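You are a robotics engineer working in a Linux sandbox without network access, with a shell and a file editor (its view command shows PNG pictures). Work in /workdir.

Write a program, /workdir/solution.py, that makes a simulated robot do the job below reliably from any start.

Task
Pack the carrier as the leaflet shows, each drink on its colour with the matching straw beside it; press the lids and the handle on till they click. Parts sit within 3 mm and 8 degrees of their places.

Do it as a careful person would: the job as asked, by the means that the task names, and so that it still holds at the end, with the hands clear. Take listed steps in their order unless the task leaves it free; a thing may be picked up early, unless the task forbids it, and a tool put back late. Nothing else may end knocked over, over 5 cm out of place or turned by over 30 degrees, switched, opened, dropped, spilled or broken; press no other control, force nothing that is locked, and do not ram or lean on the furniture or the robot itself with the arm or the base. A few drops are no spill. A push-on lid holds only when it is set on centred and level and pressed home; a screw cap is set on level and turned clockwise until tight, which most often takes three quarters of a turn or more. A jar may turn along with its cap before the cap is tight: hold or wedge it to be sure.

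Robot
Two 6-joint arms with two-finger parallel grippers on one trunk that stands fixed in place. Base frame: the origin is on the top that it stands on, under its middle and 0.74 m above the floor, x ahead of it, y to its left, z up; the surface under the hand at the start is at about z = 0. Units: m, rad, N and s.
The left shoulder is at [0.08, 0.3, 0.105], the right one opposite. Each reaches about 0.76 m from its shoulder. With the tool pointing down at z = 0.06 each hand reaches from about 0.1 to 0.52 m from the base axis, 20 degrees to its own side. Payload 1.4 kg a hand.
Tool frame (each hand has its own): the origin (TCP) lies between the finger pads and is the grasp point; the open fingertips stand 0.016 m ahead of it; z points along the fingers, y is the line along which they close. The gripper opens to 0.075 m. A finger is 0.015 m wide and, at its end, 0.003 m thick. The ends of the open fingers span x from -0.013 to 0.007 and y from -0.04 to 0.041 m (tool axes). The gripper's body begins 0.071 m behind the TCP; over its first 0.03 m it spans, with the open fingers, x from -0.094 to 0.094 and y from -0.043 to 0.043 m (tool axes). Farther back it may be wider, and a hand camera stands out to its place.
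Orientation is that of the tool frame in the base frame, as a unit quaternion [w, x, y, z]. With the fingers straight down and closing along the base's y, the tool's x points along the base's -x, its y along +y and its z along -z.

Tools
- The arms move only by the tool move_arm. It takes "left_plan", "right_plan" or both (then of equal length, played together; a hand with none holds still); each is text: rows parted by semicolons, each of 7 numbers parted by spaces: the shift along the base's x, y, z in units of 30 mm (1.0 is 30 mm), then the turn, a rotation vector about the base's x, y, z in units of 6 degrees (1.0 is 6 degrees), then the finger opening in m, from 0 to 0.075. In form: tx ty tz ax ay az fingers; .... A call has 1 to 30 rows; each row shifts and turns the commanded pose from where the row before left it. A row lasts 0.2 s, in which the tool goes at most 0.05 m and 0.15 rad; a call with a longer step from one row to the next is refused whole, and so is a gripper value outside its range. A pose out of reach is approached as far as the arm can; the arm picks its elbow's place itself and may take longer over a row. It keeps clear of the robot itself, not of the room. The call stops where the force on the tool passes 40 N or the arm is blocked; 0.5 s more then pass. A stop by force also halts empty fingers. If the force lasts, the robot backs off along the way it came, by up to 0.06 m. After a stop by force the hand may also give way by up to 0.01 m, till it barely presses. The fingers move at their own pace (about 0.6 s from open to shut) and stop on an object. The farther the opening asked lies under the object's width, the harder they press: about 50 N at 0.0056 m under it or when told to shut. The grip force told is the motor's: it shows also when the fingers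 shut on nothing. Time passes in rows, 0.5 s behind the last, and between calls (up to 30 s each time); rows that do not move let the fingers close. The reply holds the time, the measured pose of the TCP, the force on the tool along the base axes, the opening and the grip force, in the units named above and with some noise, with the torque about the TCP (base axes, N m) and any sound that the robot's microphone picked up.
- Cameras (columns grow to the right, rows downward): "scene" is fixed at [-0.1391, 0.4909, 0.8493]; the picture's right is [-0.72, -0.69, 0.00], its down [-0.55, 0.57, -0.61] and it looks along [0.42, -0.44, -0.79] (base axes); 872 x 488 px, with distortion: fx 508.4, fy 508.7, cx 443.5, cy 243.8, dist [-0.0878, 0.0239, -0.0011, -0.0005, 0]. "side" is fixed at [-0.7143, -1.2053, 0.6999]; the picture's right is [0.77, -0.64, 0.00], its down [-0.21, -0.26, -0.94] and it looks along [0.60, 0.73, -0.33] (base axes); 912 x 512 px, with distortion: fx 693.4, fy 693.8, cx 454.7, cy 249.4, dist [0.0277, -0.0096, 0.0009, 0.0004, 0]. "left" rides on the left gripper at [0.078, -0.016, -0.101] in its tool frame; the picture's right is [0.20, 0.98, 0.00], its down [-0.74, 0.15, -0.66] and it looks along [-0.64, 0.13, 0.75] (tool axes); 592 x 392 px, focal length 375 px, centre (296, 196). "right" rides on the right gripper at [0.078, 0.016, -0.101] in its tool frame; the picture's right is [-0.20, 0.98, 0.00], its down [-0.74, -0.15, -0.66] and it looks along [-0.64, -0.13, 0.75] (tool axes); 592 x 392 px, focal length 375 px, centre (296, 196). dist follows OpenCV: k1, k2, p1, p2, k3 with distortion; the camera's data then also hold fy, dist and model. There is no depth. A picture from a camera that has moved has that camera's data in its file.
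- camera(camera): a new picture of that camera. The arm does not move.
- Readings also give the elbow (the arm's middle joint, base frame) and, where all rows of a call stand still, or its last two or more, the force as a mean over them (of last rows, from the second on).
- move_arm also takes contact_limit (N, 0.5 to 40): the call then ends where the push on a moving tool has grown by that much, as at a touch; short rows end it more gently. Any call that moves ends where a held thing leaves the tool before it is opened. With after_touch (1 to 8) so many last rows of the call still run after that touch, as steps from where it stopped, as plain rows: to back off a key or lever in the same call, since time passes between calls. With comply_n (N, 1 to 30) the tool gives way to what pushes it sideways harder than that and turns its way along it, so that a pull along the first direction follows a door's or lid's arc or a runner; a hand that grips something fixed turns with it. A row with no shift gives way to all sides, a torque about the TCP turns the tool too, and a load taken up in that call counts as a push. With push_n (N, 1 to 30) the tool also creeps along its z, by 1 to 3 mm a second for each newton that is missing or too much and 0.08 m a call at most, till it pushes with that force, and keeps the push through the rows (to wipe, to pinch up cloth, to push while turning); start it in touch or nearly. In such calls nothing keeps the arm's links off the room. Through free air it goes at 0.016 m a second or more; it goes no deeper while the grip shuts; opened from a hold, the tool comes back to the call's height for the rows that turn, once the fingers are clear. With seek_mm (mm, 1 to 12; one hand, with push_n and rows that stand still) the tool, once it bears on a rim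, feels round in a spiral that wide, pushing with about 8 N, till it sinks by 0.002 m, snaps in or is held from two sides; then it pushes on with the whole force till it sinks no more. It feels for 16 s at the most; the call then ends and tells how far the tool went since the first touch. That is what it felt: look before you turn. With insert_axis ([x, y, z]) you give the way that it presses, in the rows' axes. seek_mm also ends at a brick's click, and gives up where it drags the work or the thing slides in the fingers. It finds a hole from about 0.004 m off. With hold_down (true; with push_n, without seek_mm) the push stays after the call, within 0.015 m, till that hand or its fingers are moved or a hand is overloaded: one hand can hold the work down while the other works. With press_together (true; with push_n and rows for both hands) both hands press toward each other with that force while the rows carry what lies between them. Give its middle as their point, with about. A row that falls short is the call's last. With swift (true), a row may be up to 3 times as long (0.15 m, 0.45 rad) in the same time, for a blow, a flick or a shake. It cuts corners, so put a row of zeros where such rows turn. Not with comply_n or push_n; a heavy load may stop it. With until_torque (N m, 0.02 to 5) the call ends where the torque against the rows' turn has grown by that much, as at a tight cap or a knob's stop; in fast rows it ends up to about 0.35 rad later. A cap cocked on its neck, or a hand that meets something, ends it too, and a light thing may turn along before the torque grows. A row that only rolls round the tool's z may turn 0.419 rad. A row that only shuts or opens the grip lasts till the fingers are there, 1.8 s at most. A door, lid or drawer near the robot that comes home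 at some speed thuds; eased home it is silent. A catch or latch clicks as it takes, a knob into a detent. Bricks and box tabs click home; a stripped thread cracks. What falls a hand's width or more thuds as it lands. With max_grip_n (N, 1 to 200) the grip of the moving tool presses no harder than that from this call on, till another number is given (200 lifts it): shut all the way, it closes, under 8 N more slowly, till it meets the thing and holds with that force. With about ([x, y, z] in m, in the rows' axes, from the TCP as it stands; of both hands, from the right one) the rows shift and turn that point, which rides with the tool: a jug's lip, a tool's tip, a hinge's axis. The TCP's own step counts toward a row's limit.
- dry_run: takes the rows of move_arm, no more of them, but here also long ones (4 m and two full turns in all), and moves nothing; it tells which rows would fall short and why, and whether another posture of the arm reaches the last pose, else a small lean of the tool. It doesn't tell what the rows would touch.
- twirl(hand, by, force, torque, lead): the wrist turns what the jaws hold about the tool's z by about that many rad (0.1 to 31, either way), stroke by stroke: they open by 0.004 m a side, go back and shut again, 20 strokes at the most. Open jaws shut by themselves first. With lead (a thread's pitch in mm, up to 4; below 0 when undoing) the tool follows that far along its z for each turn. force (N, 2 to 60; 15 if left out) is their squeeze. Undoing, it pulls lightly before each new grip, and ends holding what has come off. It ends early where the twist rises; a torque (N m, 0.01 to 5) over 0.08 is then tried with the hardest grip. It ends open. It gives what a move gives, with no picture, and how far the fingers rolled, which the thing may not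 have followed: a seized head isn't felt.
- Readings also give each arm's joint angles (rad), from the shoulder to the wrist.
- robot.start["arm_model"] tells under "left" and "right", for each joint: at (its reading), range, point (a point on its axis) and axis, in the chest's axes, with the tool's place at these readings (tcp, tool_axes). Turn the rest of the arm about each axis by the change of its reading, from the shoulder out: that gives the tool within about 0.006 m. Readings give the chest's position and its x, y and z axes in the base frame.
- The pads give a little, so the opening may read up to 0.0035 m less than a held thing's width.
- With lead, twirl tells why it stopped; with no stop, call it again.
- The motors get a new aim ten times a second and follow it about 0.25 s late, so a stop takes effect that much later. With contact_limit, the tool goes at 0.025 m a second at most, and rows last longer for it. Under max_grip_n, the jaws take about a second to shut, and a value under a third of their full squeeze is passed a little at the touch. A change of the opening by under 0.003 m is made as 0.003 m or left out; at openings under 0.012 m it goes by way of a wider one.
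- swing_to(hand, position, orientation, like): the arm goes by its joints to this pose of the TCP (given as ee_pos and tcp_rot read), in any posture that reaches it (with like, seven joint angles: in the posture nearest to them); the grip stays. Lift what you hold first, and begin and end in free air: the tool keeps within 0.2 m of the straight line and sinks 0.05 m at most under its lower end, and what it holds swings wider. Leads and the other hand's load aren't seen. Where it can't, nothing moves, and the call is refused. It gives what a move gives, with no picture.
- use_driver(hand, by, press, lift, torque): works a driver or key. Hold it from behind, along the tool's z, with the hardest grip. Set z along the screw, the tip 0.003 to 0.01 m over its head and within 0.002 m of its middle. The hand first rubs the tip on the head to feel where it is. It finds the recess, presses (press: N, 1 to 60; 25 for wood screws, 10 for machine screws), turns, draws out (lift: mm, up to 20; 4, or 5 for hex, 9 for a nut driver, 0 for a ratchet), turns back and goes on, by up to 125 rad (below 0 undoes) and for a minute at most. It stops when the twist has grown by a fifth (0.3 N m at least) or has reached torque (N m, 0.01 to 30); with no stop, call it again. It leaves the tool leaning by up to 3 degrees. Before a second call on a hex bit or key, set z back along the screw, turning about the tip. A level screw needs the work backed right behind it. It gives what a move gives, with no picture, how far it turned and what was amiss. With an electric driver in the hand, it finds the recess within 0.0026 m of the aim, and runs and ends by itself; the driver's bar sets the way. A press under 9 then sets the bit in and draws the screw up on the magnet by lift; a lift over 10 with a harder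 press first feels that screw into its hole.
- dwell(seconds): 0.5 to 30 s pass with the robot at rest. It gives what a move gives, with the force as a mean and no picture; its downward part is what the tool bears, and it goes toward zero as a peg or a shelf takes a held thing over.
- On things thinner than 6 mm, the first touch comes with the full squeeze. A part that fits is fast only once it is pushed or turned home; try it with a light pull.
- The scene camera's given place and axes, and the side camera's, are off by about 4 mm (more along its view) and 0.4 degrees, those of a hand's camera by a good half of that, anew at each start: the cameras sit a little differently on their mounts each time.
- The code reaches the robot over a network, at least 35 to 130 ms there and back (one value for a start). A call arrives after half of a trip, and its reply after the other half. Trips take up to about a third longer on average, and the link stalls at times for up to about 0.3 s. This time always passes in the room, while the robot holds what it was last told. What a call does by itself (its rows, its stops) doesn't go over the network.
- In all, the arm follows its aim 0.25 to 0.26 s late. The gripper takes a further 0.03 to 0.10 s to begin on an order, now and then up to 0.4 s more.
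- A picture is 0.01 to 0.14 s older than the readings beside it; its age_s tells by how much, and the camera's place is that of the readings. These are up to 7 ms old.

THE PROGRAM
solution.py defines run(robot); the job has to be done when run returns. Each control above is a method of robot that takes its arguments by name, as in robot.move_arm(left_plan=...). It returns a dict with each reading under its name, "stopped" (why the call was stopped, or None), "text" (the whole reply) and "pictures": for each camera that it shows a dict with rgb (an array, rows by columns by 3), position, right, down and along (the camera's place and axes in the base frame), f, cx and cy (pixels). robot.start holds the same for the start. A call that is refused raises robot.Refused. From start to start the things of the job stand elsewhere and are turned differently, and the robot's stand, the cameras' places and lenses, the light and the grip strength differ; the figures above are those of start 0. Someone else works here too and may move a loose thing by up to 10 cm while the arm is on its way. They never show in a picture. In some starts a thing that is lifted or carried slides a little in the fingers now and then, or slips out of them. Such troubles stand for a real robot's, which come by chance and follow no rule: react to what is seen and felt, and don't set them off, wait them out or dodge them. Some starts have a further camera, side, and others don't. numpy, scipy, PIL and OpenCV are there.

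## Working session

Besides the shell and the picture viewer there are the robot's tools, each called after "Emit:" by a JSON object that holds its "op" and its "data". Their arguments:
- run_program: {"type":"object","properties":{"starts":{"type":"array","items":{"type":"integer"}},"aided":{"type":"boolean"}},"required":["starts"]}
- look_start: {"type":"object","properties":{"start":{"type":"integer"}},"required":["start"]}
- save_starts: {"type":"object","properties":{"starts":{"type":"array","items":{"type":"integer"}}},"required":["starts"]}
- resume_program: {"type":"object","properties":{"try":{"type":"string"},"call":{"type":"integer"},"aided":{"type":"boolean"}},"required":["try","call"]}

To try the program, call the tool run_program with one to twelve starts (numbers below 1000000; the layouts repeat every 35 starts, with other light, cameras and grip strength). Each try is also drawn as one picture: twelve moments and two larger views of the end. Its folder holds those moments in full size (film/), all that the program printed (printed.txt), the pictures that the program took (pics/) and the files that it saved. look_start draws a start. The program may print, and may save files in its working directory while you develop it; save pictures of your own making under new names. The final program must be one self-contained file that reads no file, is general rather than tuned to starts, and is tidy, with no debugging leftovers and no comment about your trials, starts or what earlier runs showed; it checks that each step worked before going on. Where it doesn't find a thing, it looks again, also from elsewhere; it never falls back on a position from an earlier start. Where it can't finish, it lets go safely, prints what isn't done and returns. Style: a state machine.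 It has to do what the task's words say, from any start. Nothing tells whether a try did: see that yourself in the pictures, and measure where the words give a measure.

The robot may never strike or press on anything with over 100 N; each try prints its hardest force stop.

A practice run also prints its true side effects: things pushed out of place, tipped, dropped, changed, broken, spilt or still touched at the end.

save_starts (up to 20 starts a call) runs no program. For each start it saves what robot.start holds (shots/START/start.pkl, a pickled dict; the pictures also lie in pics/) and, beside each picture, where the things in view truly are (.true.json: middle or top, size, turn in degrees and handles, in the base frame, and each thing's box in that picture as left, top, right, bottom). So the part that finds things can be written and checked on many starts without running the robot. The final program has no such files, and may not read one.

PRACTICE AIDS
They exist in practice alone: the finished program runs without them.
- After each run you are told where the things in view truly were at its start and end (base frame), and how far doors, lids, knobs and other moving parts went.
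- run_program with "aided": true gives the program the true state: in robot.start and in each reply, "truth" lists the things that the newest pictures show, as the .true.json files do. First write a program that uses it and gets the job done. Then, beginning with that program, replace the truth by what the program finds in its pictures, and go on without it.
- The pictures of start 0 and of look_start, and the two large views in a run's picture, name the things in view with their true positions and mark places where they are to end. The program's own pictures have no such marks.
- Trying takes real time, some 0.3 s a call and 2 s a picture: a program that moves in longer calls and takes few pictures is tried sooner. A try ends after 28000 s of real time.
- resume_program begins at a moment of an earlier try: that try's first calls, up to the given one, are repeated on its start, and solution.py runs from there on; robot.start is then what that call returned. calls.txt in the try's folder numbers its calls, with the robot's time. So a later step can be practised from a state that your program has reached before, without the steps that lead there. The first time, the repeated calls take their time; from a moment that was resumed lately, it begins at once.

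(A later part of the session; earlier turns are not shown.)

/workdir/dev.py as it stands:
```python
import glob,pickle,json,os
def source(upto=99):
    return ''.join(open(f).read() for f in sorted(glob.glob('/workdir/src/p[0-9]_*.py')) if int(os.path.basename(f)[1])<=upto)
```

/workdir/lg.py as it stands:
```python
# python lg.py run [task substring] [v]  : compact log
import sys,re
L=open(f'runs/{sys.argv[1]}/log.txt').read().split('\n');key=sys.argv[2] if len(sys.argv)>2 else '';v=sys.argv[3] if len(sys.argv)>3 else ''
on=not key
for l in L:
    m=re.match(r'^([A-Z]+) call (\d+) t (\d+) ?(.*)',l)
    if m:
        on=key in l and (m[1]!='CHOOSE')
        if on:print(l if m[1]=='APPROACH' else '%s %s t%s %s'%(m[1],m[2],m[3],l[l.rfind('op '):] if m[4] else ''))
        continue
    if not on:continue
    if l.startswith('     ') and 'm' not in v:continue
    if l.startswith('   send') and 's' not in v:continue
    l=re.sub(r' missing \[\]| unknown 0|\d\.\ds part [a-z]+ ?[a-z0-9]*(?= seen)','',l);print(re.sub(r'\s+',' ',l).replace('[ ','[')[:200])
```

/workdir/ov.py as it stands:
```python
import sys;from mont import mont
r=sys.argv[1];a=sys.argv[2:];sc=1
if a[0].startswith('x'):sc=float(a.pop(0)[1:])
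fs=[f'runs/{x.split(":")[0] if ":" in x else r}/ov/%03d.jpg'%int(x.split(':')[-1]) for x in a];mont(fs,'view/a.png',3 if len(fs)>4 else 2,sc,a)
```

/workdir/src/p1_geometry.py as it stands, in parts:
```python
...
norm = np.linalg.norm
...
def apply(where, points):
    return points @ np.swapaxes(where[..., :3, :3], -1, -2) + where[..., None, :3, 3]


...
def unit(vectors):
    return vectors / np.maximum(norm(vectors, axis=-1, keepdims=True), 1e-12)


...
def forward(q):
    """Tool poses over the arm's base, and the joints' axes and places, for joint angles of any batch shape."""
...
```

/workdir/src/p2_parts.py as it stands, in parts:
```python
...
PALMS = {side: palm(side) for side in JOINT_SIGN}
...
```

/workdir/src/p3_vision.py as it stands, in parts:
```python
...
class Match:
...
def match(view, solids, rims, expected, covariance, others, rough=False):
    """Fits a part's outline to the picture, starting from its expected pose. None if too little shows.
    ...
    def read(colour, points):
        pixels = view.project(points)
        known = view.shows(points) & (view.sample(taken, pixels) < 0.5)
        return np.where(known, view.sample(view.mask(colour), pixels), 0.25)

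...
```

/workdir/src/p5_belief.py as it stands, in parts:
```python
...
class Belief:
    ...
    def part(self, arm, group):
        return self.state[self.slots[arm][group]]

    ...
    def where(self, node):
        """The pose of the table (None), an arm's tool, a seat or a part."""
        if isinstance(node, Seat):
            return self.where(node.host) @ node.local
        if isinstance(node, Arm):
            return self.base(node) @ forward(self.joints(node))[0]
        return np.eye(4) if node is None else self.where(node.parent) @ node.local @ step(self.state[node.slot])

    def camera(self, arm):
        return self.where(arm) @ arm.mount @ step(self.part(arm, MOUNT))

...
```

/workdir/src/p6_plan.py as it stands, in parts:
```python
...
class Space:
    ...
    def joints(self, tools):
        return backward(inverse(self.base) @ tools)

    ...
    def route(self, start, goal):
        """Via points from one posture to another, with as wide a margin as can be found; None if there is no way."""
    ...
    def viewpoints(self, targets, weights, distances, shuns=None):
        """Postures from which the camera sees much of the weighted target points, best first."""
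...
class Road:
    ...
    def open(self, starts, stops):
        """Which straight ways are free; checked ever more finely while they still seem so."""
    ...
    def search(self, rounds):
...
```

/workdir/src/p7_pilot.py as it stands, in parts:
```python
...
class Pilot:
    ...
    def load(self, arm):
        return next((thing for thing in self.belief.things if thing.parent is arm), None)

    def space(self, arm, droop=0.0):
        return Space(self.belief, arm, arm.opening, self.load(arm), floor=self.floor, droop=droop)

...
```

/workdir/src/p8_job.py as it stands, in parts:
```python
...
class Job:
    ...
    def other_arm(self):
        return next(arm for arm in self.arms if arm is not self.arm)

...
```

```bash
cd /workdir && grep -l "robot's body\|out of reach" runs/0{11,12,14,15,16,17}*/log.txt; cat > an45.py <<'EOF'
from rp import *
C=pickle.load(open('runs/017_start33/calls.pkl','rb'))
for c in C:
    if 203<=c['n']<=224: print(c['n'],c['side'],c['state'],c['rows'],np.degrees(c['q']).round(1),np.degrees(c['aim']).round(1),(forward(c['q'])[0][:3,3]*1000).round())
# closest approach statistics over all runs: hand bodies vs base/links
import glob
rows=[]
for f in glob.glob('runs/01[1-7]_*/calls.pkl'):
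    for c in pickle.load(open(f,'rb')):
        rows.append((f[5:-10],c['n'],c['side'],c['state'],c['aim']))
Q=np.array([r[4] for r in rows]);T,ax,pl=forward(Q)
sw=pl[:,4];bend=pl[:,3]
d=np.hypot(sw[:,0],sw[:,1])
for name,val in (('elbow angle',-Q[:,2]),('swivel radius',d),('bend radius',np.hypot(bend[:,0],bend[:,1])),('rail',norm(apply(T,np.array([[-.095,0,-.087]]))[:,0,:2],axis=1))):
    print(name);
    for k in np.argsort(val)[:8]:print('  ',rows[k][:4],np.degrees(Q[k]).round(),val[k].round(3))
EOF
OMP_NUM_THREADS=1 timeout 300 python an45.py; python - <<'EOF'
import pickle
s=pickle.load(open('/workdir/shots/0/start.pkl','rb'));print(s['arm_model']['right']['range'], s['arm_model']['right']['point'])
EOF
```

```text
runs/011_start7/log.txt
runs/012_start7/log.txt
runs/017_start33/log.txt
203 left APPROACH 25 [ 55.4 -20.4  95.   44.5  -1.5  -1.8] [ 55.5 -20.7  95.4  43.7  -1.9  -1.4] [196. 274. 215.]
204 right APPROACH 1 [-55.3 -21.4  95.8  45.4  -0.4   0.3] [-55.7 -21.4  95.8  44.5   0.2   0.7] [ 187. -272.  212.]
205 right APPROACH 14 [ -3.1 -36.7 133.5  53.5   1.1   1.7] [ -3.  -36.7 134.2  53.9   0.8   2.2] [193.  -6.  12.]
207 right APPROACH 3 [  0.3 -32.3 136.   53.8   0.4   1.7] [  0.3 -32.3 136.   53.8   0.4   1.6] [183.   3. -15.]
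208 right RECOVER 1 [  0.4 -32.2 136.   53.8   0.4   1.7] [  0.3 -32.4 135.9  53.7   0.4   1.8] [183.   4. -15.]
209 right RECOVER 1 [  0.3 -32.2 136.   53.8   0.4   1.7] [  0.3 -32.4 135.9  53.7   0.4   1.8] [183.   3. -15.]
210 right RECOVER 12 [  0.4 -35.9 124.9  68.6   0.4   1.7] [  0.7 -36.4 123.9  69.3   0.4   1.8] [160.   4.  39.]
211 right APPROACH 1 [  0.4 -35.9 124.8  68.7   0.4   1.6] [  0.7 -36.4 123.9  69.3   0.4   1.8] [160.   4.  40.]
212 right APPROACH 6 [  0.6 -31.4 136.7  53.    0.3   1.6] [  1.3 -30.9 137.   52.7  -0.3   1.8] [183.   4. -21.]
215 right APPROACH 8 [  0.5 -31.  137.1  52.1   0.3   1.7] [  0.6 -31.  137.1  52.1   0.3   1.6] [185.   4. -23.]
216 right RECOVER 1 [  0.2 -31.  137.1  52.1   0.5   1.6] [  0.5 -31.1 137.   52.    0.3   1.8] [185.   3. -23.]
217 right RECOVER 1 [  0.2 -31.  137.1  52.1   0.5   1.7] [  0.5 -31.1 137.   52.    0.3   1.8] [185.   3. -23.]
218 right RECOVER 12 [  0.1 -35.7 126.6  67.    0.3   1.7] [ -0.2 -35.7 125.3  67.8   0.3   1.8] [162.   3.  31.]
219 right APPROACH 1 [  0.1 -35.7 126.5  67.1   0.3   1.7] [ -0.2 -35.7 125.3  67.8   0.3   1.8] [162.   3.  32.]
220 right APPROACH 3 [  1.1 -31.  136.4  53.6   0.    1.6] [  1.4 -30.9 137.1  52.7  -0.4   1.1] [181.   5. -21.]
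223 right APPROACH 8 [  0.9 -31.  137.1  52.4   0.1   1.6] [  1.  -31.  137.1  52.5   0.1   1.5] [183.   4. -24.]
224 right RECOVER 1 [  0.9 -31.  137.1  52.4   0.1   1.6] [  0.9 -31.1 137.   52.3   0.1   1.7] [183.   4. -24.]
elbow angle
   ('011_start7', 542, 'left', 'PRESS') [-35. -41. 166.  17.  32. -13.] -2.89
   ('011_start7', 519, 'left', 'PRESS') [-33. -37. 165.  37.  26. -16.] -2.885
   ('011_start7', 569, 'left', 'PRESS') [-35. -38. 165.  34.  29. -14.] -2.873
   ('011_start7', 541, 'left', 'PRESS') [-35. -41. 164.  12.  32. -13.] -2.867
   ('011_start7', 518, 'left', 'PRESS') [-33. -38. 164.  32.  27. -16.] -2.862
   ('017_start28', 559, 'left', 'INSERT') [ 38. -56. 164.  -5. -50.  14.] -2.862
   ('017_start28', 561, 'left', 'RELEASE') [ 38. -56. 164.  -5. -50.  14.] -2.862
   ('012_start7', 810, 'right', 'INSERT') [ 22. -49. 164. -17. -17.  23.] -2.858
swivel radius
   ('013_start2', 74, 'right', 'CHOOSE') [ 52. -45.  79.  69. -12.  98.] 0.01
   ('017_start28', 633, 'left', 'CARRY') [-26. -69. 128.  23.  10.  -3.] 0.027
   ('012_start7', 370, 'right', 'SURVEY') [ 21. -61. 123.  77.  17.  99.] 0.028
   ('012_start10', 25, 'left', 'APPROACH') [ 74. -61. 122.  72. -12. -66.] 0.029
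   ('012_start10', 22, 'left', 'SURVEY') [ 74. -61. 122.  72. -12. -66.] 0.029
   ('015_start18', 461, 'left', 'CARRY') [-12. -82. 147.  18.   1.  -4.] 0.031
   ('015_start18', 427, 'left', 'ALIGN') [-30. -63. 128.  70.  -3.  79.] 0.033
   ('017_start24', 21, 'left', 'SURVEY') [ 63. -61. 128.  73. -37. -81.] 0.037
bend radius
   ('015_start9', 840, 'left', 'SURVEY') [-70. -45. 100.  27.   2.  17.] 0.001
   ('014_start7', 505, 'left', 'INSPECT') [ -12.  -54.  117.   80.   -1. -112.] 0.001
   ('017_start28', 604, 'left', 'ALIGN') [ -6. -64. 137.  69. -27.  84.] 0.001
   ('017_start21', 29, 'right', 'SURVEY') [-10. -53. 116.  76.   1. 110.] 0.002
   ('017_start21', 27, 'right', 'SURVEY') [ -7. -55. 118.  81. -20.  86.] 0.003
   ('015_start18', 425, 'left', 'ALIGN') [-34. -60. 131.  70.  -3.  84.] 0.005
   ('012_start7', 591, 'left', 'ALIGN') [-80. -64. 139.  60.  48.  37.] 0.006
   ('017_start30', 521, 'left', 'ALIGN') [ -8. -57. 121.  31.  -8.  57.] 0.007
rail
   ('013_start2', 69, 'right', 'CHOOSE') [ 46. -53.  78.  61. -12.  89.] 0.067
   ('012_start7', 370, 'right', 'SURVEY') [ 21. -61. 123.  77.  17.  99.] 0.085
   ('013_start2', 74, 'right', 'CHOOSE') [ 52. -45.  79.  69. -12.  98.] 0.085
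   ('014_start7', 505, 'left', 'INSPECT') [ -12.  -54.  117.   80.   -1. -112.] 0.089
   ('017_start28', 633, 'left', 'CARRY') [-26. -69. 128.  23.  10.  -3.] 0.099
   ('017_start34', 26, 'left', 'SURVEY') [ 55. -51. 115.  82.   7.  99.] 0.101
   ('017_start21', 29, 'right', 'SURVEY') [-10. -53. 116.  76.   1. 110.] 0.102
   ('013_start2', 43, 'left', 'SURVEY') [ 58. -50. 116.  78.  28. 111.] 0.102
[[-2.58309, 3.01942], [-1.53589, 2.05949], [0.0, 0.0], [0.03491, 3.05433], [-1.53589, 1.53589], [0.03491, 3.10669], [-2.05949, 2.05949]] [[0.06, -0.3, -0.0409], [0.08, -0.2999, 0.0], [0.08, -0.2999, 0.0], [0.193, -0.2992, 0.2386], [0.4443, -0.2978, 0.2606], [0.4833, -0.2976, 0.1863], [0.4436, -0.2975, 0.1513]]
```

```bash
cd /workdir && cat > an45.py <<'EOF'
from rp import *
import glob
rows=[]
for f in glob.glob('runs/01[1-7]_*/calls.pkl'):
    for c in pickle.load(open(f,'rb')):
        rows.append((f[5:-10],c['n'],c['side'],c['state'],c['aim']))
Q=np.array([r[4] for r in rows]);T,ax,pl=forward(Q)
def seg(P,a,b):
    d=b-a;t=(((P-a[:,None])*d[:,None]).sum(-1)/(d*d).sum(-1)[:,None]).clip(0,1);return norm(P-a[:,None]-t[...,None]*d[:,None],axis=-1).min(1)
side=np.array([r[2]=='left' for r in rows])
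for bi,bn in ((3,'camera'),(0,'rail')):
  P=np.where(side[:,None,None],apply(T,PALMS['left'][bi].skin[::3][:20]),apply(T,PALMS['right'][bi].skin[::3][:20])) if 0 else None
  for name,a,b in (('base',pl[:,0]-[0,0,.08],pl[:,0]+[0,0,.04]),('upper',pl[:,1],pl[:,2])):
    val=np.zeros(len(rows))
    for s,m in (('left',side),('right',~side)):
        val[m]=seg(apply(T[m],PALMS[s][bi].corners),a[m],b[m])
    print(bn,name);seen=set()
    for k in np.argsort(val):
        if rows[k][0] in seen:continue
        seen.add(rows[k][0]);print('  ',rows[k][:4],np.degrees(Q[k]).round(),val[k].round(4))
        if len(seen)>6:break
EOF
OMP_NUM_THREADS=1 timeout 300 python an45.py; grep -h "out of reach" runs/01[12]_start7/log.txt | cut -c1-220 | head -5
```

```text
camera base
   ('011_start7', 519, 'left', 'PRESS') [-33. -37. 165.  37.  26. -16.] 0.0056
   ('017_start33', 220, 'right', 'APPROACH') [  1. -31. 137.  53.  -0.   1.] 0.0529
   ('017_start30', 60, 'left', 'APPROACH') [ 21. -35. 141.  53.  11. -18.] 0.0565
   ('017_start34', 334, 'left', 'RELEASE') [-32. -25. 134.  56.  -7.  17.] 0.0598
   ('017_start26', 161, 'right', 'APPROACH') [ 30. -36. 141.  45.  -9.   9.] 0.0615
   ('012_start1', 60, 'left', 'APPROACH') [  2. -27. 130.  66.   4. -13.] 0.0622
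   ('017_start27', 56, 'left', 'APPROACH') [-11. -26. 135.  57.   1.  -9.] 0.0627
camera upper
   ('011_start7', 519, 'left', 'PRESS') [-33. -37. 165.  37.  26. -16.] 0.0443
   ('017_start30', 62, 'left', 'GRASP') [ 21. -35. 141.  53.  12. -18.] 0.0471
   ('017_start33', 454, 'left', 'ALIGN') [ 12.  -3. 127.  83. -54.  26.] 0.0484
   ('012_start7', 288, 'left', 'PRESS') [ -9. -40. 144.  41.   8. -10.] 0.0502
   ('017_start26', 161, 'right', 'APPROACH') [ 30. -36. 141.  45.  -9.   9.] 0.0527
   ('017_start34', 334, 'left', 'RELEASE') [-32. -25. 134.  56.  -7.  17.] 0.0534
   ('014_start1', 257, 'right', 'APPROACH') [-12. -34. 141.  53.  20. -38.] 0.0542
rail base
   ('015_start16', 415, 'left', 'ALIGN') [-50. -69. 150.  53.  10.  68.] 0.0713
   ('017_start28', 604, 'left', 'ALIGN') [ -6. -64. 137.  69. -27.  84.] 0.076
   ('012_start7', 601, 'left', 'ALIGN') [-19. -68. 138.  60.   0.  46.] 0.0777
   ('015_start11', 391, 'left', 'INSERT') [ 69.  -2. 141.  79. -45.  -9.] 0.0814
   ('011_start2', 444, 'left', 'ALIGN') [ 29.   2. 140.  79. -46. -90.] 0.0842
   ('011_start7', 519, 'left', 'PRESS') [-33. -37. 165.  37.  26. -16.] 0.0844
   ('012_start1', 21, 'left', 'SURVEY') [  40.  -50.  130.   74.  -30. -106.] 0.0906
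rail upper
   ('015_start11', 391, 'left', 'INSERT') [ 69.  -2. 141.  79. -45.  -9.] 0.066
   ('011_start2', 444, 'left', 'ALIGN') [ 29.   2. 140.  79. -46. -90.] 0.0664
   ('017_start34', 513, 'left', 'ALIGN') [ 71.   6. 141.  81. -39. -34.] 0.0728
   ('011_start7', 519, 'left', 'PRESS') [-33. -37. 165.  37.  26. -16.] 0.0732
   ('015_start16', 415, 'left', 'ALIGN') [-50. -69. 150.  53.  10.  68.] 0.0784
   ('017_start28', 604, 'left', 'ALIGN') [ -6. -64. 137.  69. -27.  84.] 0.0863
   ('012_start7', 602, 'left', 'ALIGN') [-43. -58. 151.  43.  -3.  61.] 0.091
   TEXT None ["left hand out of reach, approached as far as the arm can: row 1 (row 1: the arm would meet the robot's body; short by 0.009 m and 0.035 rad)", 'stops so far: 1']
   TEXT None ["left hand out of reach, approached as far as the arm can: row 1 (row 1: the arm would meet the robot's body; short by 0.01 m and 0.035 rad)", 'stops so far: 1']
   TEXT None ["left hand out of reach, approached as far as the arm can: row 1 (row 1: the arm would meet the robot's body; short by 0.009 m and 0.035 rad)", 'stops so far: 1']
   TEXT None ["left hand out of reach, approached as far as the arm can: row 2 (row 2: the arm would meet the robot's body; short by 0.005 m and 0.017 rad)", 'stops so far: 3, the hardest at 43 N']
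   TEXT None ["left hand out of reach, approached as far as the arm can: row 1 (row 1: the arm would meet the robot's body; short by 0.009 m and 0.035 rad)", 'stops so far: 3, the hardest at 43 N']
```

```bash
cd /workdir && python lg.py 017_start34 "handle" s | cut -c1-170 | head -90; awk '/^INSPECT/{f=1} f' runs/017_start34/log.txt | grep -v "^     \|^SURVEY" | cut -c1-150 | head -24
```

```text
APPROACH call 570 t 894 handle right lean 45 grip (0, 0, 134)  op 22.9
 look 163 right seen 1 true [381. -180. 74.] tilt 0 yaw -90.0 err-vs-host [2.9 0.4 0.8]
 look 164 right seen 1 true [381. -180. 74.] tilt 0 yaw -90.0 err-vs-host [2.9 0.4 0.8]
GRASP 578 t912 op 37.7
 look 165 right seen 1 true [381. -180. 74.] tilt 0 yaw -90.0 err-vs-host [2.9 0.4 0.8]
 settle 3 steps [3.2 0.1 0.3] [-0.2 0.1 -0.2] -> [-1.4 -0.3 0.4] [0.2 1. 0.3] 1.0
LIFT 583 t915 op 17.1
 send 8 tcp [386.3 -175.1 168.4] lag [0. -21.1 -6.7 -2.2 -2.9 -8.3] F [0.2 -1.3 -4.2] op 17.1
 look 166 right seen 1 true [379. -180. 106.] tilt 0 yaw -90.0 err-vs-host [3.4 0.8 0.8] | off [-92.3 367.7 27.3] tilt 0.5 doubt [1. 1.5 0.6]
CARRY 585 t918 op 17.1
ALIGN 588 t928 op 17.1
 look 167 right seen 1 true [320. 191. 102.] tilt 1 yaw -5.0 err-vs-host [0.4 0.7 0. ] | off [-1.1 3.1 22.6] tilt 0.8 doubt [0.8 1.1 0.4]
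 look 168 right seen 1 true [320. 190. 94.] tilt 0 yaw -5.0 err-vs-host [-0.5 0.4 0.3] | off [-0.8 3.7 14.8] tilt 0.1 doubt [0.7 1. 0.4]
 look 169 left seen 1 true [319. 190. 94.] tilt 0 yaw -5.0 err-vs-host [0.4 0.2 0.3] | off [-0.7 3.9 14.8] tilt 0.1 doubt [0.6 0.7 0.3]
 settle 10 steps [0.1 4.9 5.2] [0.7 -0.4 0.1] -> [-0.1 -0.2 -2.2] [-0.1 0.1 -0. ] 0.9
INSERT 604 t952 op 17.1
 send 9 tcp [321.1 201.1 142.2] lag [1.1 16.3 3.7 -4.7 9.2 -3.5] F [-2.3 -5.3 -2. ] op 17.1
 send 9 tcp [320.9 198.2 141.4] lag [-2.5 -24.5 23.8 -23.6 -7.5 7.5] F [5.5 7.8 3.7] op 17.1
 look 170 right seen 1 true [319. 194. 79.] tilt 1 yaw -5.0 err-vs-host [-0.5 -0.3 0.7] | off [0.1 -0.2 0.3] tilt 0.5 doubt [0.5 0.6 0.3]
PRESS 607 t957 op 17.1
 send 3 tcp [321.1 197.6 141. ] lag [-2.1 10.6 38.1 46.9 -18.6 6.1] F [1.2 1.2 3.1] op 17.1
 send 3 tcp [320.4 197.1 140.1] lag [-2.7 30.5 41.6 83.4 -23. 6.3] F [0.6 1.2 6. ] op 17.1
 send 3 tcp [320.4 196.7 139.2] lag [-2.7 47.4 50.2 117. -27.6 6.7] F [1.5 1.3 6.5] op 17.1
 send 3 tcp [319.9 195.6 137.7] lag [-2.4 63.1 61.1 144. -34.2 6.9] F [-2. -0.5 9.1] op 17.1
 send 3 tcp [318.5 195.6 136.6] lag [-3.7 80.7 67.9 177.9 -40.8 7.1] F [1. 1.2 13.1] op 17.1
 send 3 tcp [319. 194.8 136. ] lag [-2.8 96.8 79.5 208.4 -46.7 7.3] F [0.7 0.9 13.3] op 17.1
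 TEXT stopped in row 3 (right hand): the arm was blocked; the commanded pose is now the measured one ['stopped in row 3 (right hand): the arm was blocked; the commanded p
 send 3 tcp [320.4 196.9 140.9] lag [0. 0. 0. 0. 0. 0.] F [0.4 0.5 2.6] op 17.1
SETBACK the right arm stopped in row 3 (right hand): the arm was blocked; the commanded pose is now the measured one
RECOVER 614 t967 op 17.1
SURVEY 616 t970 op 17.1
CARRY 616 t970 op 17.1
ALIGN 617 t971 op 17.1
 look 171 right seen 1 true [316. 188. 96.] tilt 1 yaw -5.0 err-vs-host [-0.4 0.2 0.6] | off [3.4 7.7 17.1] tilt 1.4 doubt [0.5 0.6 0.3]
 look 172 right seen 1 true [316. 188. 94.] tilt 0 yaw -5.0 err-vs-host [-0.7 0.1 0.5] | off [3. 6.4 15.1] tilt 0.2 doubt [0.5 0.6 0.3]
 settle 10 steps [4. 7.1 4.9] [0.8 -0.2 -0.1] -> [-0.8 0.3 0.3] [-0.3 -0. 0.3] 1.2
INSERT 630 t982 op 17.1
 send 8 tcp [322.7 199.3 143.5] lag [1.2 25.7 -36.8 -8.1 10.4 -1.5] F [-3.9 -4.7 -1.6] op 17.1
 send 7 tcp [321.1 198.5 141.5] lag [0.2 -19.1 4. -27.3 10.1 -1.6] F [4.9 6.7 4.3] op 17.1
 look 173 right seen 1 true [319. 194. 79.] tilt 0 yaw -5.0 err-vs-host [-0.5 0.1 0.6] | off [0.2 -0.4 0.2] tilt 0.4 doubt [0.5 0.6 0.3]
PRESS 633 t986 op 17.1
 send 3 tcp [320.2 198.3 140.9] lag [-0.3 16.5 17.8 43. -1.1 -0.2] F [3.8 4.3 8.6] op 17.1
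 send 3 tcp [320.5 197.8 140. ] lag [0.5 32.9 27.3 76.3 -8.2 -0. ] F [3. 4.8 10.3] op 17.1
 send 3 tcp [320.8 197. 139.1] lag [1.3 50.5 34.9 110. -14.8 0.2] F [3.3 3.1 12.6] op 17.1
 send 3 tcp [319.3 197.1 137.6] lag [-0.4 65.8 45.9 139.3 -19.5 2.4] F [0.5 1.4 11.7] op 17.1
 send 3 tcp [318.6 196.4 136.7] lag [-0.5 82.3 56.7 168.3 -25.3 0.6] F [-0.4 -1.3 12.6] op 17.1
 TEXT stopped in row 3 (right hand): the arm was blocked; the commanded pose is now the measured one ['heard: snap', 'stopped in row 3 (right hand): the arm was blocked; 
 send 3 tcp [320.4 198.3 139.7] lag [0. 0. 0. 0. 0. 0.] F [0.2 0.7 -0.8] op 17.1
SETBACK the right arm stopped in row 3 (right hand): the arm was blocked; the commanded pose is now the measured one
RECOVER 639 t995 op 17.1
RELEASE 640 t995 op 17.1
 send 1 tcp [320.4 198.6 140.3] lag [-0.3 -0.6 -10.8 -14.8 2.2 4.1] F [-0.6 -2.1 -0.6] op 29.0
 send 11 tcp [317.3 157.7 181.2] lag [-4.8 -31.4 8.6 -1. 12.6 -0.8] F [3.1 5.2 2.2] op 29.0
CHECK 642 t999 op 29.0
 look 174 right seen 1 true [319. 194. 78.] tilt 0 yaw -5.0 err-vs-host [-0.2 -0.4 1.3] | off [0.2 0.3 -0.2] tilt 0.1 doubt [0.5 0.6 0.3]
SURVEY 643 t999 op 29.0
INSPECT call 643 t 999 
  look 175 right 0.6s  missing [] unknown 0
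  look 176 right 0.6s  missing [] unknown 0
  look 177 right 0.5s  missing [] unknown 0
  look 178 right 0.6s  missing ['yellow drink'] unknown 0
  look 179 right 0.5s  missing ['yellow drink'] unknown 0
  look 180 left 0.6s  missing ['yellow drink'] unknown 0
  look 181 left 0.6s  missing ['yellow drink'] unknown 0
  look 182 left 0.6s  missing ['yellow drink'] unknown 0
  look 183 right 0.5s  missing ['yellow drink'] unknown 0
  look 184 right 0.5s  missing ['yellow drink'] unknown 0
  look 185 left 0.7s  missing ['yellow drink'] unknown 0
  look 186 left 0.7s  missing ['yellow drink'] unknown 0
  look 187 left 0.4s  missing ['yellow drink'] unknown 0
  look 188 right 0.5s  missing ['yellow drink'] unknown 0
  look 189 right 0.4s  missing ['yellow drink'] unknown 0
  look 190 left 0.1s  missing ['yellow drink'] unknown 0
  look 191 right 0.5s  missing ['yellow drink'] unknown 0
  look 192 right 0.1s  missing ['yellow drink'] unknown 0
  look 193 left 0.3s  missing ['yellow drink'] unknown 0
  look 194 right 0.5s  missing ['yellow drink'] unknown 0
  look 195 left 0.1s  missing ['yellow drink'] unknown 0
  look 196 right 0.2s  missing ['yellow drink'] unknown 0
  look 197 left 0.1s  missing ['yellow drink'] unknown 0
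```

```bash
cd /workdir && cat > an46.py <<'EOF'
import re,sys,glob
key=sys.argv[1]
for f in sorted(glob.glob('runs/01[4-9]_*/log.txt')+glob.glob('runs/02*/log.txt')):
    L=open(f).read().split('\n');out=[]
    for i,l in enumerate(L):
        if l.startswith('PRESS') and key in l:
            m=re.search(r'(left|right) lean (-?\d+)',l);s=f'{m[1][0]}{m[2]}:';j=i+1
            while not re.match('^[A-Z]',L[j]):
                x=L[j]
                if 'snap' in x:s+=' *'
                if 'blocked' in x:s+=' B'
                k=re.search(r'send 3 tcp \[(.*?)\] lag \[(.*?)\] F \[(.*?)\]',x)
                if k:s+=' %d/%.0f'%(max(abs(float(v)) for v in k[2].split()[3:]),float(k[3].split()[2]))
                j+=1
            out.append(s)
    print(f[5:-8],' | '.join(out))
EOF
python an46.py handle
```

```text
014_start1 r38: 42/9 81/10 * 110/12 142/18
014_start29 l53:
014_start4 r45: 64/11 94/10 123/12 * 154/19 184/21
014_start7 l68: | l15: 24/9 31/13 * 40/18 46/20
015_start11 r38: 49/6 84/8 120/12 150/12 * 184/16 218/16
015_start12 r45: 54/8 85/10 121/10 148/11 177/12 * B 0/-1
015_start13 l68: | l22: 44/10 64/14 * 82/18 102/21
015_start15 r30: 41/11 63/11 * 88/16 111/20
015_start16 l68: | l22: 45/9 68/12 * 92/15 111/20
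015_start17 r22: 17/10 32/14 50/14 * 65/18 76/21
015_start18 l68: | l15: 32/8 41/11 52/15 * 61/16 70/20
015_start19 r30: 40/7 73/12 * 109/16 135/17
015_start20 r45: 56/7 99/7 130/9 159/12 193/13 * B 0/-0
015_start9 r30: 37/10 64/13 * 93/17 114/17
016_start10 
016_start11 
017_start21 l68: 18/-1 | l15: 11/12 11/14 * 11/17 18/22
017_start22 l68: | l22: 45/10 63/14 * 79/17 96/20
017_start23 r60: 56/6 90/10 120/9 155/13 184/14 * B 0/2
017_start24 r38: 59/5 92/8 129/8 155/9 * 195/11 225/18
017_start26 r30: 44/11 69/12 89/13 * 113/20 137/21
017_start27 r22: 31/9 52/8 69/12 * 87/20 105/20
017_start28 l68: | l15: 40/8 47/11 * 54/15 62/19
017_start30 r22: 28/10 51/14 * 74/16 91/19
017_start31 r45: 53/4 84/9 116/8 145/11 177/13 * 218/16 B 0/0
017_start32 r45: | r45: | r53: | r53: | r45: 63/3 95/4 125/8 153/12 182/14 * 214/17 B 0/-0
017_start33 r22: 40/10 60/10 * 85/16 102/19
017_start34 r45: 46/3 83/6 117/6 144/9 177/13 208/13 B 0/3 | r45: 43/9 76/10 110/13 139/12 168/13 * B 0/-1
```

```bash
cd /workdir && python lg.py 017_start28 "yellow straw" s | grep -v "^WITHDRAW\|^ALIGN" | cut -c1-175 | sed -n 8,52p
```

```text
 send 15 tcp [469. -125.1 170.9] lag [3.6 47.5 -77.5 58.7 -10.7 2. ] F [-7.4 7.6 -4.4] op 10.8
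 look 119 left seen 1 true [469. -129. 131.] tilt 0 yaw -90.0 err-vs-host [3.5 -0.1 0.4] | off [433.3 230.9 48.2] tilt 1.1 doubt [1.8 1.6 0.7]
CARRY 442 t680 op 10.8
 look 120 left seen 1 true [326. 339. 129.] tilt 1 yaw -41.0 err-vs-host [-2.4 -0.8 0.5] | off [2.2 -1.7 46.3] tilt 0.8 doubt [1.6 1.3 0.5]
 look 121 left seen 1 true [325. 338. 120.] tilt 3 yaw -41.0 err-vs-host [-2.1 -1.3 0.7] | off [3.5 0.2 37.5] tilt 1.1 doubt [1.5 1.2 0.5]
 settle 6 steps [2. 3.9 2.8] [0.3 -0.6 0.2] -> [0.5 -0.7 0.3] [-0.3 0.2 0. ] 1.1
INSERT 454 t698 op 10.8
 send 9 tcp [327.6 347.2 157. ] lag [4.5 26.7 -22. 24.4 -5.4 -6. ] F [-3.2 -3.2 0.3] op 10.8
 look 122 left seen 1 true [333. 342. 118.] tilt 2 yaw -40.0 err-vs-host [-1.5 0.1 0.2] | off [-2.9 6.8 35. ] tilt 0.4 doubt [1.4 1.1 0.4]
 send 3 tcp [330.4 346.1 173.7] lag [1.5 6.6 -27.8 32.9 -7.6 -3.1] F [-1.9 0.1 -3.2] op 10.8
 look 123 left seen 1 true [336. 343. 134.] tilt 2 yaw -40.0 err-vs-host [-1.6 -1.3 0.8] | off [-3.3 10.2 51.6] tilt 0.7 doubt [1.3 1.1 0.4]
 look 124 left seen 1 true [326. 342. 121.] tilt 3 yaw -41.0 err-vs-host [-2.1 -1.2 1.3] | off [-1.1 0.8 39.1] tilt 1.4 doubt [1.2 1. 0.4]
 look 125 right seen 1 true [326. 342. 121.] tilt 3 yaw -41.0 err-vs-host [-1.5 -1.1 1.2] | off [-1.4 2.1 39. ] tilt 2.0 doubt [0.7 0.5 0.4]
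 settle 3 steps [-0.8 -0.5 1.3] [0.1 0.3 -0. ] -> [-0.5 -0.3 -0.8] [0.1 1.2 -0.5] 1.1
INSERT 468 t726 op 10.8
 send 9 tcp [331.7 347.8 156.3] lag [0.8 24.8 -1.8 53.5 2.7 -4.6] F [-3.6 0.3 3.8] op 10.8
 look 126 left seen 1 true [335. 343. 118.] tilt 3 yaw -40.0 err-vs-host [2.1 -0.3 0.1] | off [-5. 14.2 34.9] tilt 1.9 doubt [0.7 0.5 0.3]
 send 3 tcp [333.9 347.6 174.1] lag [-1.6 9.7 -25. 28.1 3.2 -0.5] F [-2. 0.8 -2.1] op 10.8
 look 127 left seen 1 true [337. 343. 134.] tilt 2 yaw -40.0 err-vs-host [2.2 -0.1 0.9] | off [-5.8 16.9 51.8] tilt 2.4 doubt [0.7 0.5 0.3]
 look 128 left seen 1 true [324. 341. 124.] tilt 3 yaw -40.0 err-vs-host [2.2 -0. 1.2] | off [-2.1 3.7 42. ] tilt 2.0 doubt [0.7 0.5 0.3]
 settle 6 steps [-3.3 -2.2 -1.7] [-0.1 0.3 -0.3] -> [-0.4 -0.8 -0.3] [0.8 0. -1.2] 1.3
INSERT 480 t737 op 10.8
 send 9 tcp [329.6 347.1 156.2] lag [0.8 19.3 -10.4 37.8 -2.4 3.7] F [-1.2 -2.4 1.8] op 10.8
 look 129 left seen 1 true [330. 341. 117.] tilt 7 yaw -41.0 err-vs-host [3.6 0.1 0.3] | off [-1.3 7.9 34.1] tilt 1.0 doubt [0.7 0.5 0.3]
 send 6 tcp [331.8 347.1 172.7] lag [-3.3 6.2 -28.2 27.6 -3.2 5.5] F [-0.1 0. -2.7] op 10.8
 look 130 left seen 1 true [332. 341. 133.] tilt 7 yaw -41.0 err-vs-host [3.3 0.4 0.6] | off [-1.7 9.5 50.5] tilt 1.1 doubt [0.7 0.5 0.3]
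 look 131 left seen 1 true [320. 341. 124.] tilt 5 yaw -41.0 err-vs-host [3.9 -0.4 0.6] | off [-0.9 0.8 41.4] tilt 1.4 doubt [0.6 0.5 0.3]
 settle 3 steps [0.7 0.5 -1.1] [0. -0.3 -0.2] -> [-0. 0.1 -1. ] [0.2 0.1 -0.8] 0.4
INSERT 489 t747 op 10.8
 send 10 tcp [334.3 347.2 154.5] lag [1.6 25.4 -2.3 56.1 3. -2.2] F [-1.9 0.3 3.7] op 10.8
 SHIFT yellow straw held [-18.1 17.4 -0.5] [8.3 8.5 -0.3]
 look 132 left seen 1 true [332. 343. 117.] tilt 12 yaw -40.0 err-vs-host [-1.9 -1.3 -2.8] | off [1.8 -8.4 32.3] tilt 10.8 doubt [3.7 3. 3.7]
 send 6 tcp [337. 347.1 174.8] lag [0.4 8.6 -27.9 27.2 0.6 1.7] F [-2.9 0.5 -3.2] op 10.8
SETBACK the part doesn't go in
RECOVER 492 t752 op 10.8
SURVEY 494 t754 op 10.8
CARRY 494 t754 op 10.8
 look 133 left seen 1 true [327. 342. 134.] tilt 2 yaw -25.0 err-vs-host [-0.8 0.1 -0.5] | off [-3.1 2.2 50.3] tilt 1.2 doubt [2.6 2.1 1. ]
 look 134 left seen 1 true [325. 344. 123.] tilt 1 yaw -24.0 err-vs-host [-1.3 -0.4 0.1] | off [-4.1 -0.2 40. ] tilt 1.4 doubt [2.2 1.7 0.8]
 settle 3 steps [1. -4. 0.3] [-0.5 -0.5 -0.6] -> [0.2 0. -1.8] [0.1 0.3 -0. ] 0.8
INSERT 501 t761 op 10.8
 send 10 tcp [329.2 346.3 146.3] lag [3.1 11.5 -10.5 32.6 -10.3 -1.4] F [-0.6 -0.6 1.4] op 10.8
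 send 12 tcp [324.9 346.7 123.6] lag [-3.8 -11.2 12.4 -1.1 8.8 -14.7] F [0.3 -0.1 4.8] op 10.8
 look 135 left seen 1 true [329. 342. 84.] tilt 2 yaw -25.0 err-vs-host [-1.4 -0.3 0.1] | off [-2.6 3.1 0.9] tilt 0.7 doubt [1.9 1.5 0.7]
 send 10 tcp [328.5 346.8 173.5] lag [-1.8 3.8 -34.4 38.3 6.9 -13.6] F [-1.4 0.9 -4.2] op 10.8
```

```bash
cd /workdir && python lg.py 017_start34 "blue straw" s | grep -v "^WITHDRAW\|^ALIGN" | cut -c1-175 | sed -n 8,42p
```

```text
 send 11 tcp [473.7 -34.3 174.7] lag [-2.1 16.7 -12. 8.8 5.2 -9.7] F [-6.4 -2.7 -3. ] op 10.7
 look 125 right seen 1 true [469. -40. 133.] tilt 0 yaw -90.0 err-vs-host [1.6 1.5 0.4] | off [-280.2 285.9 50.2] tilt 0.1 doubt [1.8 1.6 0.7]
CARRY 430 t692 op 10.7
 look 126 right seen 1 true [216. 271. 135.] tilt 0 yaw -65.0 err-vs-host [-1.3 -1.8 0.1] | off [-0.8 -1.1 51.9] tilt 0.3 doubt [1.7 1.4 0.6]
 look 127 right seen 1 true [216. 268. 120.] tilt 1 yaw -65.0 err-vs-host [-1.7 -2.8 0.5] | off [-0.9 3.4 37.3] tilt 0.2 doubt [1.6 1.3 0.6]
 settle 2 steps [-0.5 4.2 3. ] [0.8 -0.3 0.2] -> [0. -0.6 -0.9] [-0.1 -0.6 0.7] 0.9
INSERT 438 t706 op 10.7
 send 9 tcp [216.3 276.1 158.5] lag [2.1 37.4 -11.8 -7.4 -3.4 5.8] F [-1.9 -9.2 -1.2] op 10.7
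 look 128 right seen 1 true [216. 274. 118.] tilt 1 yaw -65.0 err-vs-host [-2.8 -2.6 -0.8] | off [1.1 -3.5 34. ] tilt 0.6 doubt [1.5 1.2 0.5]
 send 7 tcp [216.7 276.1 175.1] lag [2.2 24.4 -16.8 12.8 -3.4 5.8] F [-2.9 -11.7 -5.5] op 10.7
 look 129 right seen 1 true [216. 274. 134.] tilt 2 yaw -66.0 err-vs-host [-2.7 -2.5 -0.6] | off [1.1 -3.9 50.2] tilt 0.8 doubt [1.4 1.1 0.5]
 look 130 right seen 1 true [215. 269. 122.] tilt 1 yaw -65.0 err-vs-host [-2.4 -2.5 0. ] | off [1. 1.6 38.8] tilt 0.4 doubt [1.3 1. 0.5]
 settle 3 steps [1.2 2.3 1.5] [0.3 -0.3 0.4] -> [0.2 -0.6 -0.7] [-0.3 -0.3 0.2] 0.9
INSERT 447 t717 op 10.7
 send 8 tcp [215.7 273.8 158. ] lag [-3.1 43.6 3.9 -11. 6.2 -7.6] F [-1.1 -3.9 2.1] op 10.7
 look 131 right seen 1 true [215. 272. 118.] tilt 2 yaw -65.0 err-vs-host [-2.1 -2.9 -1.1] | off [0.8 -1.2 33.7] tilt 0.5 doubt [1.3 1. 0.5]
 send 7 tcp [216.4 273.9 174.2] lag [4.2 29.9 -32.2 23.6 4.4 -7.5] F [-2.8 -10.4 -5.4] op 10.7
 look 132 right seen 1 true [215. 273. 133.] tilt 2 yaw -64.0 err-vs-host [-1.9 -3.4 -0.8] | off [0.5 -2.2 49.1] tilt 0.9 doubt [1.2 1. 0.5]
 look 133 right seen 1 true [214. 270. 123.] tilt 2 yaw -64.0 err-vs-host [-2.2 -3.1 -0.1] | off [1.6 1.1 39.8] tilt 0.5 doubt [1.2 0.9 0.4]
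 settle 7 steps [2.2 2.5 0.5] [0.2 -0.2 -0.1] -> [1.1 0.2 0.5] [-0.2 -0.1 0.3] 1.4
INSERT 460 t730 op 10.7
 send 8 tcp [216.6 274. 158. ] lag [-2.8 40.3 9.8 -4.5 -4.3 -9.9] F [-1.7 -4. 3. ] op 10.7
 look 134 right seen 1 true [215. 272. 118.] tilt 1 yaw -65.0 err-vs-host [-2. -3. -1.] | off [0.6 -1.1 33.8] tilt 0.5 doubt [1.1 0.9 0.4]
 send 7 tcp [216.8 275. 176. ] lag [3.9 16.5 -2.6 5.8 -4.2 -9.9] F [-2.5 -10.7 -5. ] op 10.7
 look 135 right seen 1 true [216. 274. 135.] tilt 2 yaw -65.0 err-vs-host [-2.8 -3.7 -0.7] | off [0.4 -3. 51.1] tilt 0.9 doubt [1.1 0.9 0.4]
 look 136 right seen 1 true [215. 271. 124.] tilt 2 yaw -65.0 err-vs-host [-2.4 -3.3 -0.5] | off [0.8 -0.1 40.3] tilt 0.7 doubt [1.1 0.8 0.4]
 settle 6 steps [1.8 1.5 -0. ] [-0. -0.1 0.2] -> [-0.7 -0.2 -0.5] [-0.3 0.1 -0.1] 0.9
INSERT 472 t744 op 10.7
 send 8 tcp [217.8 277.3 158.1] lag [-1.6 31.2 23.5 -1.5 5.3 5.7] F [-2. -5.3 1.5] op 10.7
 look 137 right seen 1 true [216. 276. 118.] tilt 2 yaw -64.0 err-vs-host [-1.8 -3.4 -1.2] | off [-0.6 -5.1 33.6] tilt 0.8 doubt [1. 0.8 0.4]
 send 7 tcp [217.8 278.1 175.5] lag [-1.3 23. -12.1 12.4 4.4 5.7] F [-2.8 -8.3 -3.5] op 10.7
SETBACK the part doesn't go in
RECOVER 475 t748 op 10.7
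SURVEY 477 t751 op 10.7
CARRY 477 t751 op 10.7
```

```bash
cd /workdir && cat rp.py | head -30; cat > an47.py <<'EOF'
from rp import *
for run,task in (('017_start34','blue straw'),('017_start28','yellow straw'),('017_start21','pink straw'),('017_start30','green straw'),('017_start21','yellow straw'),('017_start31','yellow straw'),('017_start26','yellow straw')):
    for f in sorted(glob.glob(f'runs/{run}/st/*_INSERT.pkl')):
        j=load(f)['job']
        if j.task.name==task:break
    b=j.belief;o=j.other_arm();part=j.part;out=''
    for name,pts in (('foot',part.kind.foot),('all',part.kind.skin)):
        T=apply(b.where(part),pts);w=np.exp(-pts[:,2]/0.05)
        for dist in ((0.15,0.3),(0.15,0.45)):
            t0=time.time();V=j.pilot.space(o).viewpoints(T,w,dist,unit(T.mean(0)-b.camera(j.arm)[:3,3]))
            ok=[j.pilot.space(o).route(b.joints(o),q) is not None for _,q in V[:3]]
            out+=f' | {name}{dist[1]} n{len(V)} {np.round([s for s,_ in V[:1]],2)} {sum(ok)}'
    print(run,task,j.arm.side,out,flush=True)
EOF
OMP_NUM_THREADS=1 timeout 500 python an47.py
```

```text
# replay a run's looks with the current vision code.  python rp.py run [v] ; import for helpers
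from dev import source
import glob,sys,os
exec(source(9));exec(open('devlib.py').read());exec(open('tail.py').read())
def events(run):
    E=[]
    for f in sorted(glob.glob(f'runs/{run}/st/*.pkl')):
        nm=os.path.basename(f)
        if nm.startswith('look') or nm.split('_')[1][:-4] in('LIFT','RELEASE'):
            d=load(f);d['name']=nm;E.append(d)
    return sorted(E,key=lambda d:(d['n'],'state' in d))
def replay(run,upto=10**9):
    E=events(run);j0=E[0]['job'];arms=j0.arms;things,tasks=leaflet();b=Belief(arms,things);N={t.name:t for t in things}
    for d in E:
        j=d['job']
        for a,o in zip(arms,j.arms):a.q,a.aim,a.opening=o.q.copy(),o.aim.copy(),o.opening
        part=task=None
        if j.part is not None and j.part.local is not None:
            part=N[j.part.name];task=next(t for t in tasks if t.name==j.task.name)
            if part.kind is LID:
                c=[t for t in b.known() if t.kind is LID];part=min(c,key=lambda t:norm(b.where(t)[:3,3]-j.belief.where(j.part)[:3,3])) if c else None
            task.part=part
        if 'state' in d:
            arm=arms[j.arms.index(j.arm)]
            if part is None or part.local is None:continue
            if d['state']=='LIFT':b.take(part,arm,j.plan.grip);b.leave_stand(part)
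            else:b.give(part,task.host,task.local)
            continue
        arm=next(a for a in arms if a.side==d['side']);arm.shoot=lambda:d['pic'];b.heed=[part,b.carrier]
        if b.looks>=upto:return
017_start34 blue straw right  | foot0.3 n0 [] 0 | foot0.45 n0 [] 0 | all0.3 n0 [] 0 | all0.45 n0 [] 0
017_start28 yellow straw left  | foot0.3 n0 [] 0 | foot0.45 n2 [0.1] 2 | all0.3 n4 [0.4] 3 | all0.45 n25 [0.4] 3
017_start21 pink straw left  | foot0.3 n0 [] 0 | foot0.45 n11 [0.7] 3 | all0.3 n3 [0.6] 3 | all0.45 n25 [0.8] 3
017_start30 green straw right  | foot0.3 n25 [0.8] 3 | foot0.45 n25 [0.9] 3 | all0.3 n25 [0.8] 3 | all0.45 n25 [0.9] 3
017_start21 yellow straw left  | foot0.3 n0 [] 0 | foot0.45 n12 [0.4] 3 | all0.3 n10 [0.4] 3 | all0.45 n25 [0.4] 3
017_start31 yellow straw left  | foot0.3 n6 [0.7] 3 | foot0.45 n25 [0.8] 3 | all0.3 n15 [0.7] 3 | all0.45 n25 [0.8] 3
017_start26 yellow straw right  | foot0.3 n14 [0.8] 3 | foot0.45 n8 [0.8] 3 | all0.3 n25 [0.8] 3 | all0.45 n25 [0.8] 3
```

```bash
cd /workdir && python lg.py 017_start30 "blue straw" | cut -c1-175 | sed -n 1,40p; python ov.py 017_start34 x1.5 178 179
```

```text
APPROACH call 385 t 626 blue straw right lean -15 grip (0, 0, 70)  op 22.7
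 look 113 right seen 1 true [470. -240. 78.] tilt 0 yaw -90.0 err-vs-host [-1.4 -1.3 0.5]
 look 114 right seen 1 true [470. -240. 78.] tilt 0 yaw -90.0 err-vs-host [-1.4 -1.4 0.5] missing ['carrier']
GRASP 391 t637 op 31.8
 look 115 right seen 1 true [470. -240. 78.] tilt 0 yaw -90.0 err-vs-host [-1.4 -1.4 0.5] missing ['carrier']
 settle 3 steps [-3.5 -1.8 -2.5] [-0.5 0.6 0.2] -> [0.1 0. -1. ] [-0.2 -0.1 0.2] 0.6
LIFT 396 t642 op 10.9
 look 116 right seen 1 true [472. -240. 134.] tilt 0 yaw -90.0 err-vs-host [-1.8 -0.6 0.5] | off [99. -107.8 51.3] tilt 0.5 doubt [0.8 1. 0.8] missing ['carrier']
CARRY 398 t644 op 10.9
ALIGN 399 t646 op 10.9
 look 117 right seen 1 true [472. -240. 130.] tilt 1 yaw -90.0 err-vs-host [-1.8 -1.4 0.1] | off [2.1 0.5 51.7] tilt 0.4 doubt [4.5 3.4 0.7] missing ['carrier']
SETBACK the part isn't over its seat
RECOVER 400 t646 op 10.9
SURVEY 402 t648 op 10.9
 look 118 left seen 0 true [474. -240. 141.] tilt 1 yaw -90.0 err-vs-host [-2.6 -1.1 0.1] | off [4.1 1.2 62.6] tilt 1.1 doubt [4.5 3.4 0.7]
SURVEY 404 t654 op 10.9
CARRY 404 t654 op 10.9
ALIGN 406 t660 op 10.9
 look 119 right seen 1 true [472. -241. 128.] tilt 1 yaw -90.0 err-vs-host [-2.5 -1.1 -0.3] | off [1.3 -0.4 49.2] tilt 0.2 doubt [4.5 3.3 0.6]
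 look 120 right seen 1 true [473. -241. 120.] tilt 2 yaw -90.0 err-vs-host [-2.7 -1. 1.1] | off [3.8 0.1 42.7] tilt 1.6 doubt [4.5 3.3 0.6]
 settle 2 steps [-2.8 0.6 -2.4] [0. 0.5 0. ] -> [-0.3 -0.3 0.8] [-0.3 -0.1 -0.1] 0.7
INSERT 411 t664 op 10.9
 look 121 right seen 1 true [471. -240. 78.] tilt 1 yaw -90.0 err-vs-host [-2.3 -1.7 0.6] | off [0. -0.3 0.2] tilt 0.2 doubt [4.5 3.3 0.5]
RELEASE 414 t669 op 10.9
CHECK 416 t673 op 31.1
 look 122 right seen 1 true [471. -239. 78.] tilt 0 yaw -90.0 err-vs-host [-1.9 -1.8 0.9]
SETBACK set down, to be gripped anew
SURVEY 417 t673 op 31.1
APPROACH call 417 t 673 blue straw right lean -15 grip (0, 0, 70)  op 31.1
 look 123 right seen 1 true [471. -239. 78.] tilt 0 yaw -90.0 err-vs-host [-2. -2. 1.1]
 look 124 right seen 1 true [471. -239. 78.] tilt 0 yaw -90.0 err-vs-host [-1.9 -2.2 1.1]
GRASP 423 t680 op 31.1
 look 125 right seen 1 true [471. -239. 78.] tilt 0 yaw -90.0 err-vs-host [-1.9 -2.2 0.8]
 settle 1 steps [0.2 -1.8 0. ] [-0.2 -0.1 0.3] -> [0.4 0.8 -0.2] [-0.1 -0.2 0.2] 0.8
LIFT 426 t683 op 11.2
 look 126 right seen 1 true [472. -239. 135.] tilt 1 yaw -90.0 err-vs-host [-1.6 -2.7 0.7] | off [99.1 -108.7 52.5] tilt 0.7 doubt [0.8 1. 0.8]
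CARRY 428 t686 op 11.2
ALIGN 431 t699 op 10.9
 look 127 right seen 1 true [415. -104. 133.] tilt 1 yaw 70.0 err-vs-host [-0.8 -0.1 0.7] | off [1. 0.5 50.5] tilt 0.7 doubt [0.7 0.8 0.6]
 look 128 right seen 1 true [416. -104. 123.] tilt 1 yaw 70.0 err-vs-host [-1.3 -0. 0.6] | off [2.1 1.5 40.5] tilt 1.2 doubt [0.6 0.7 0.6]
```

View /workdir/view/a.png

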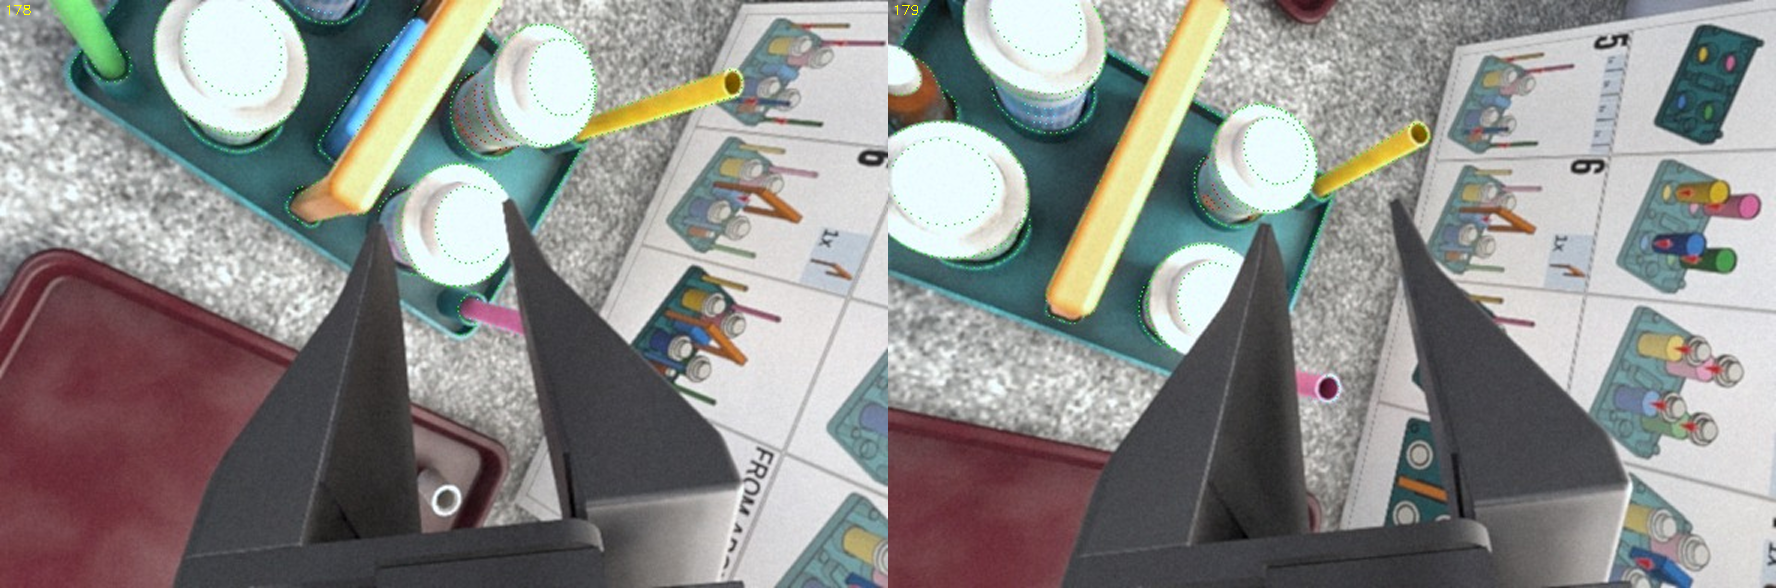

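```bash
cd /workdir && python ov.py 017_start30 x1.4 113 114; grep -c "missing \['" runs/017_*/log.txt; grep -h "missing \['" runs/017_*/log.txt | grep -o "missing \[.*\]" | sort | uniq -c
```

```text
runs/017_start21/log.txt:2
runs/017_start22/log.txt:3
runs/017_start23/log.txt:1
runs/017_start24/log.txt:4
runs/017_start26/log.txt:0
runs/017_start27/log.txt:0
runs/017_start28/log.txt:0
runs/017_start30/log.txt:4
runs/017_start31/log.txt:0
runs/017_start32/log.txt:0
runs/017_start33/log.txt:0
runs/017_start34/log.txt:39
      4 missing ['blue drink']
      2 missing ['bottle']
      4 missing ['carrier']
      1 missing ['lid 1']
      3 missing ['lid 3']
      9 missing ['pink straw']
     28 missing ['yellow drink']
      1 missing ['yellow straw', 'pink straw']
      1 missing ['yellow straw']
```

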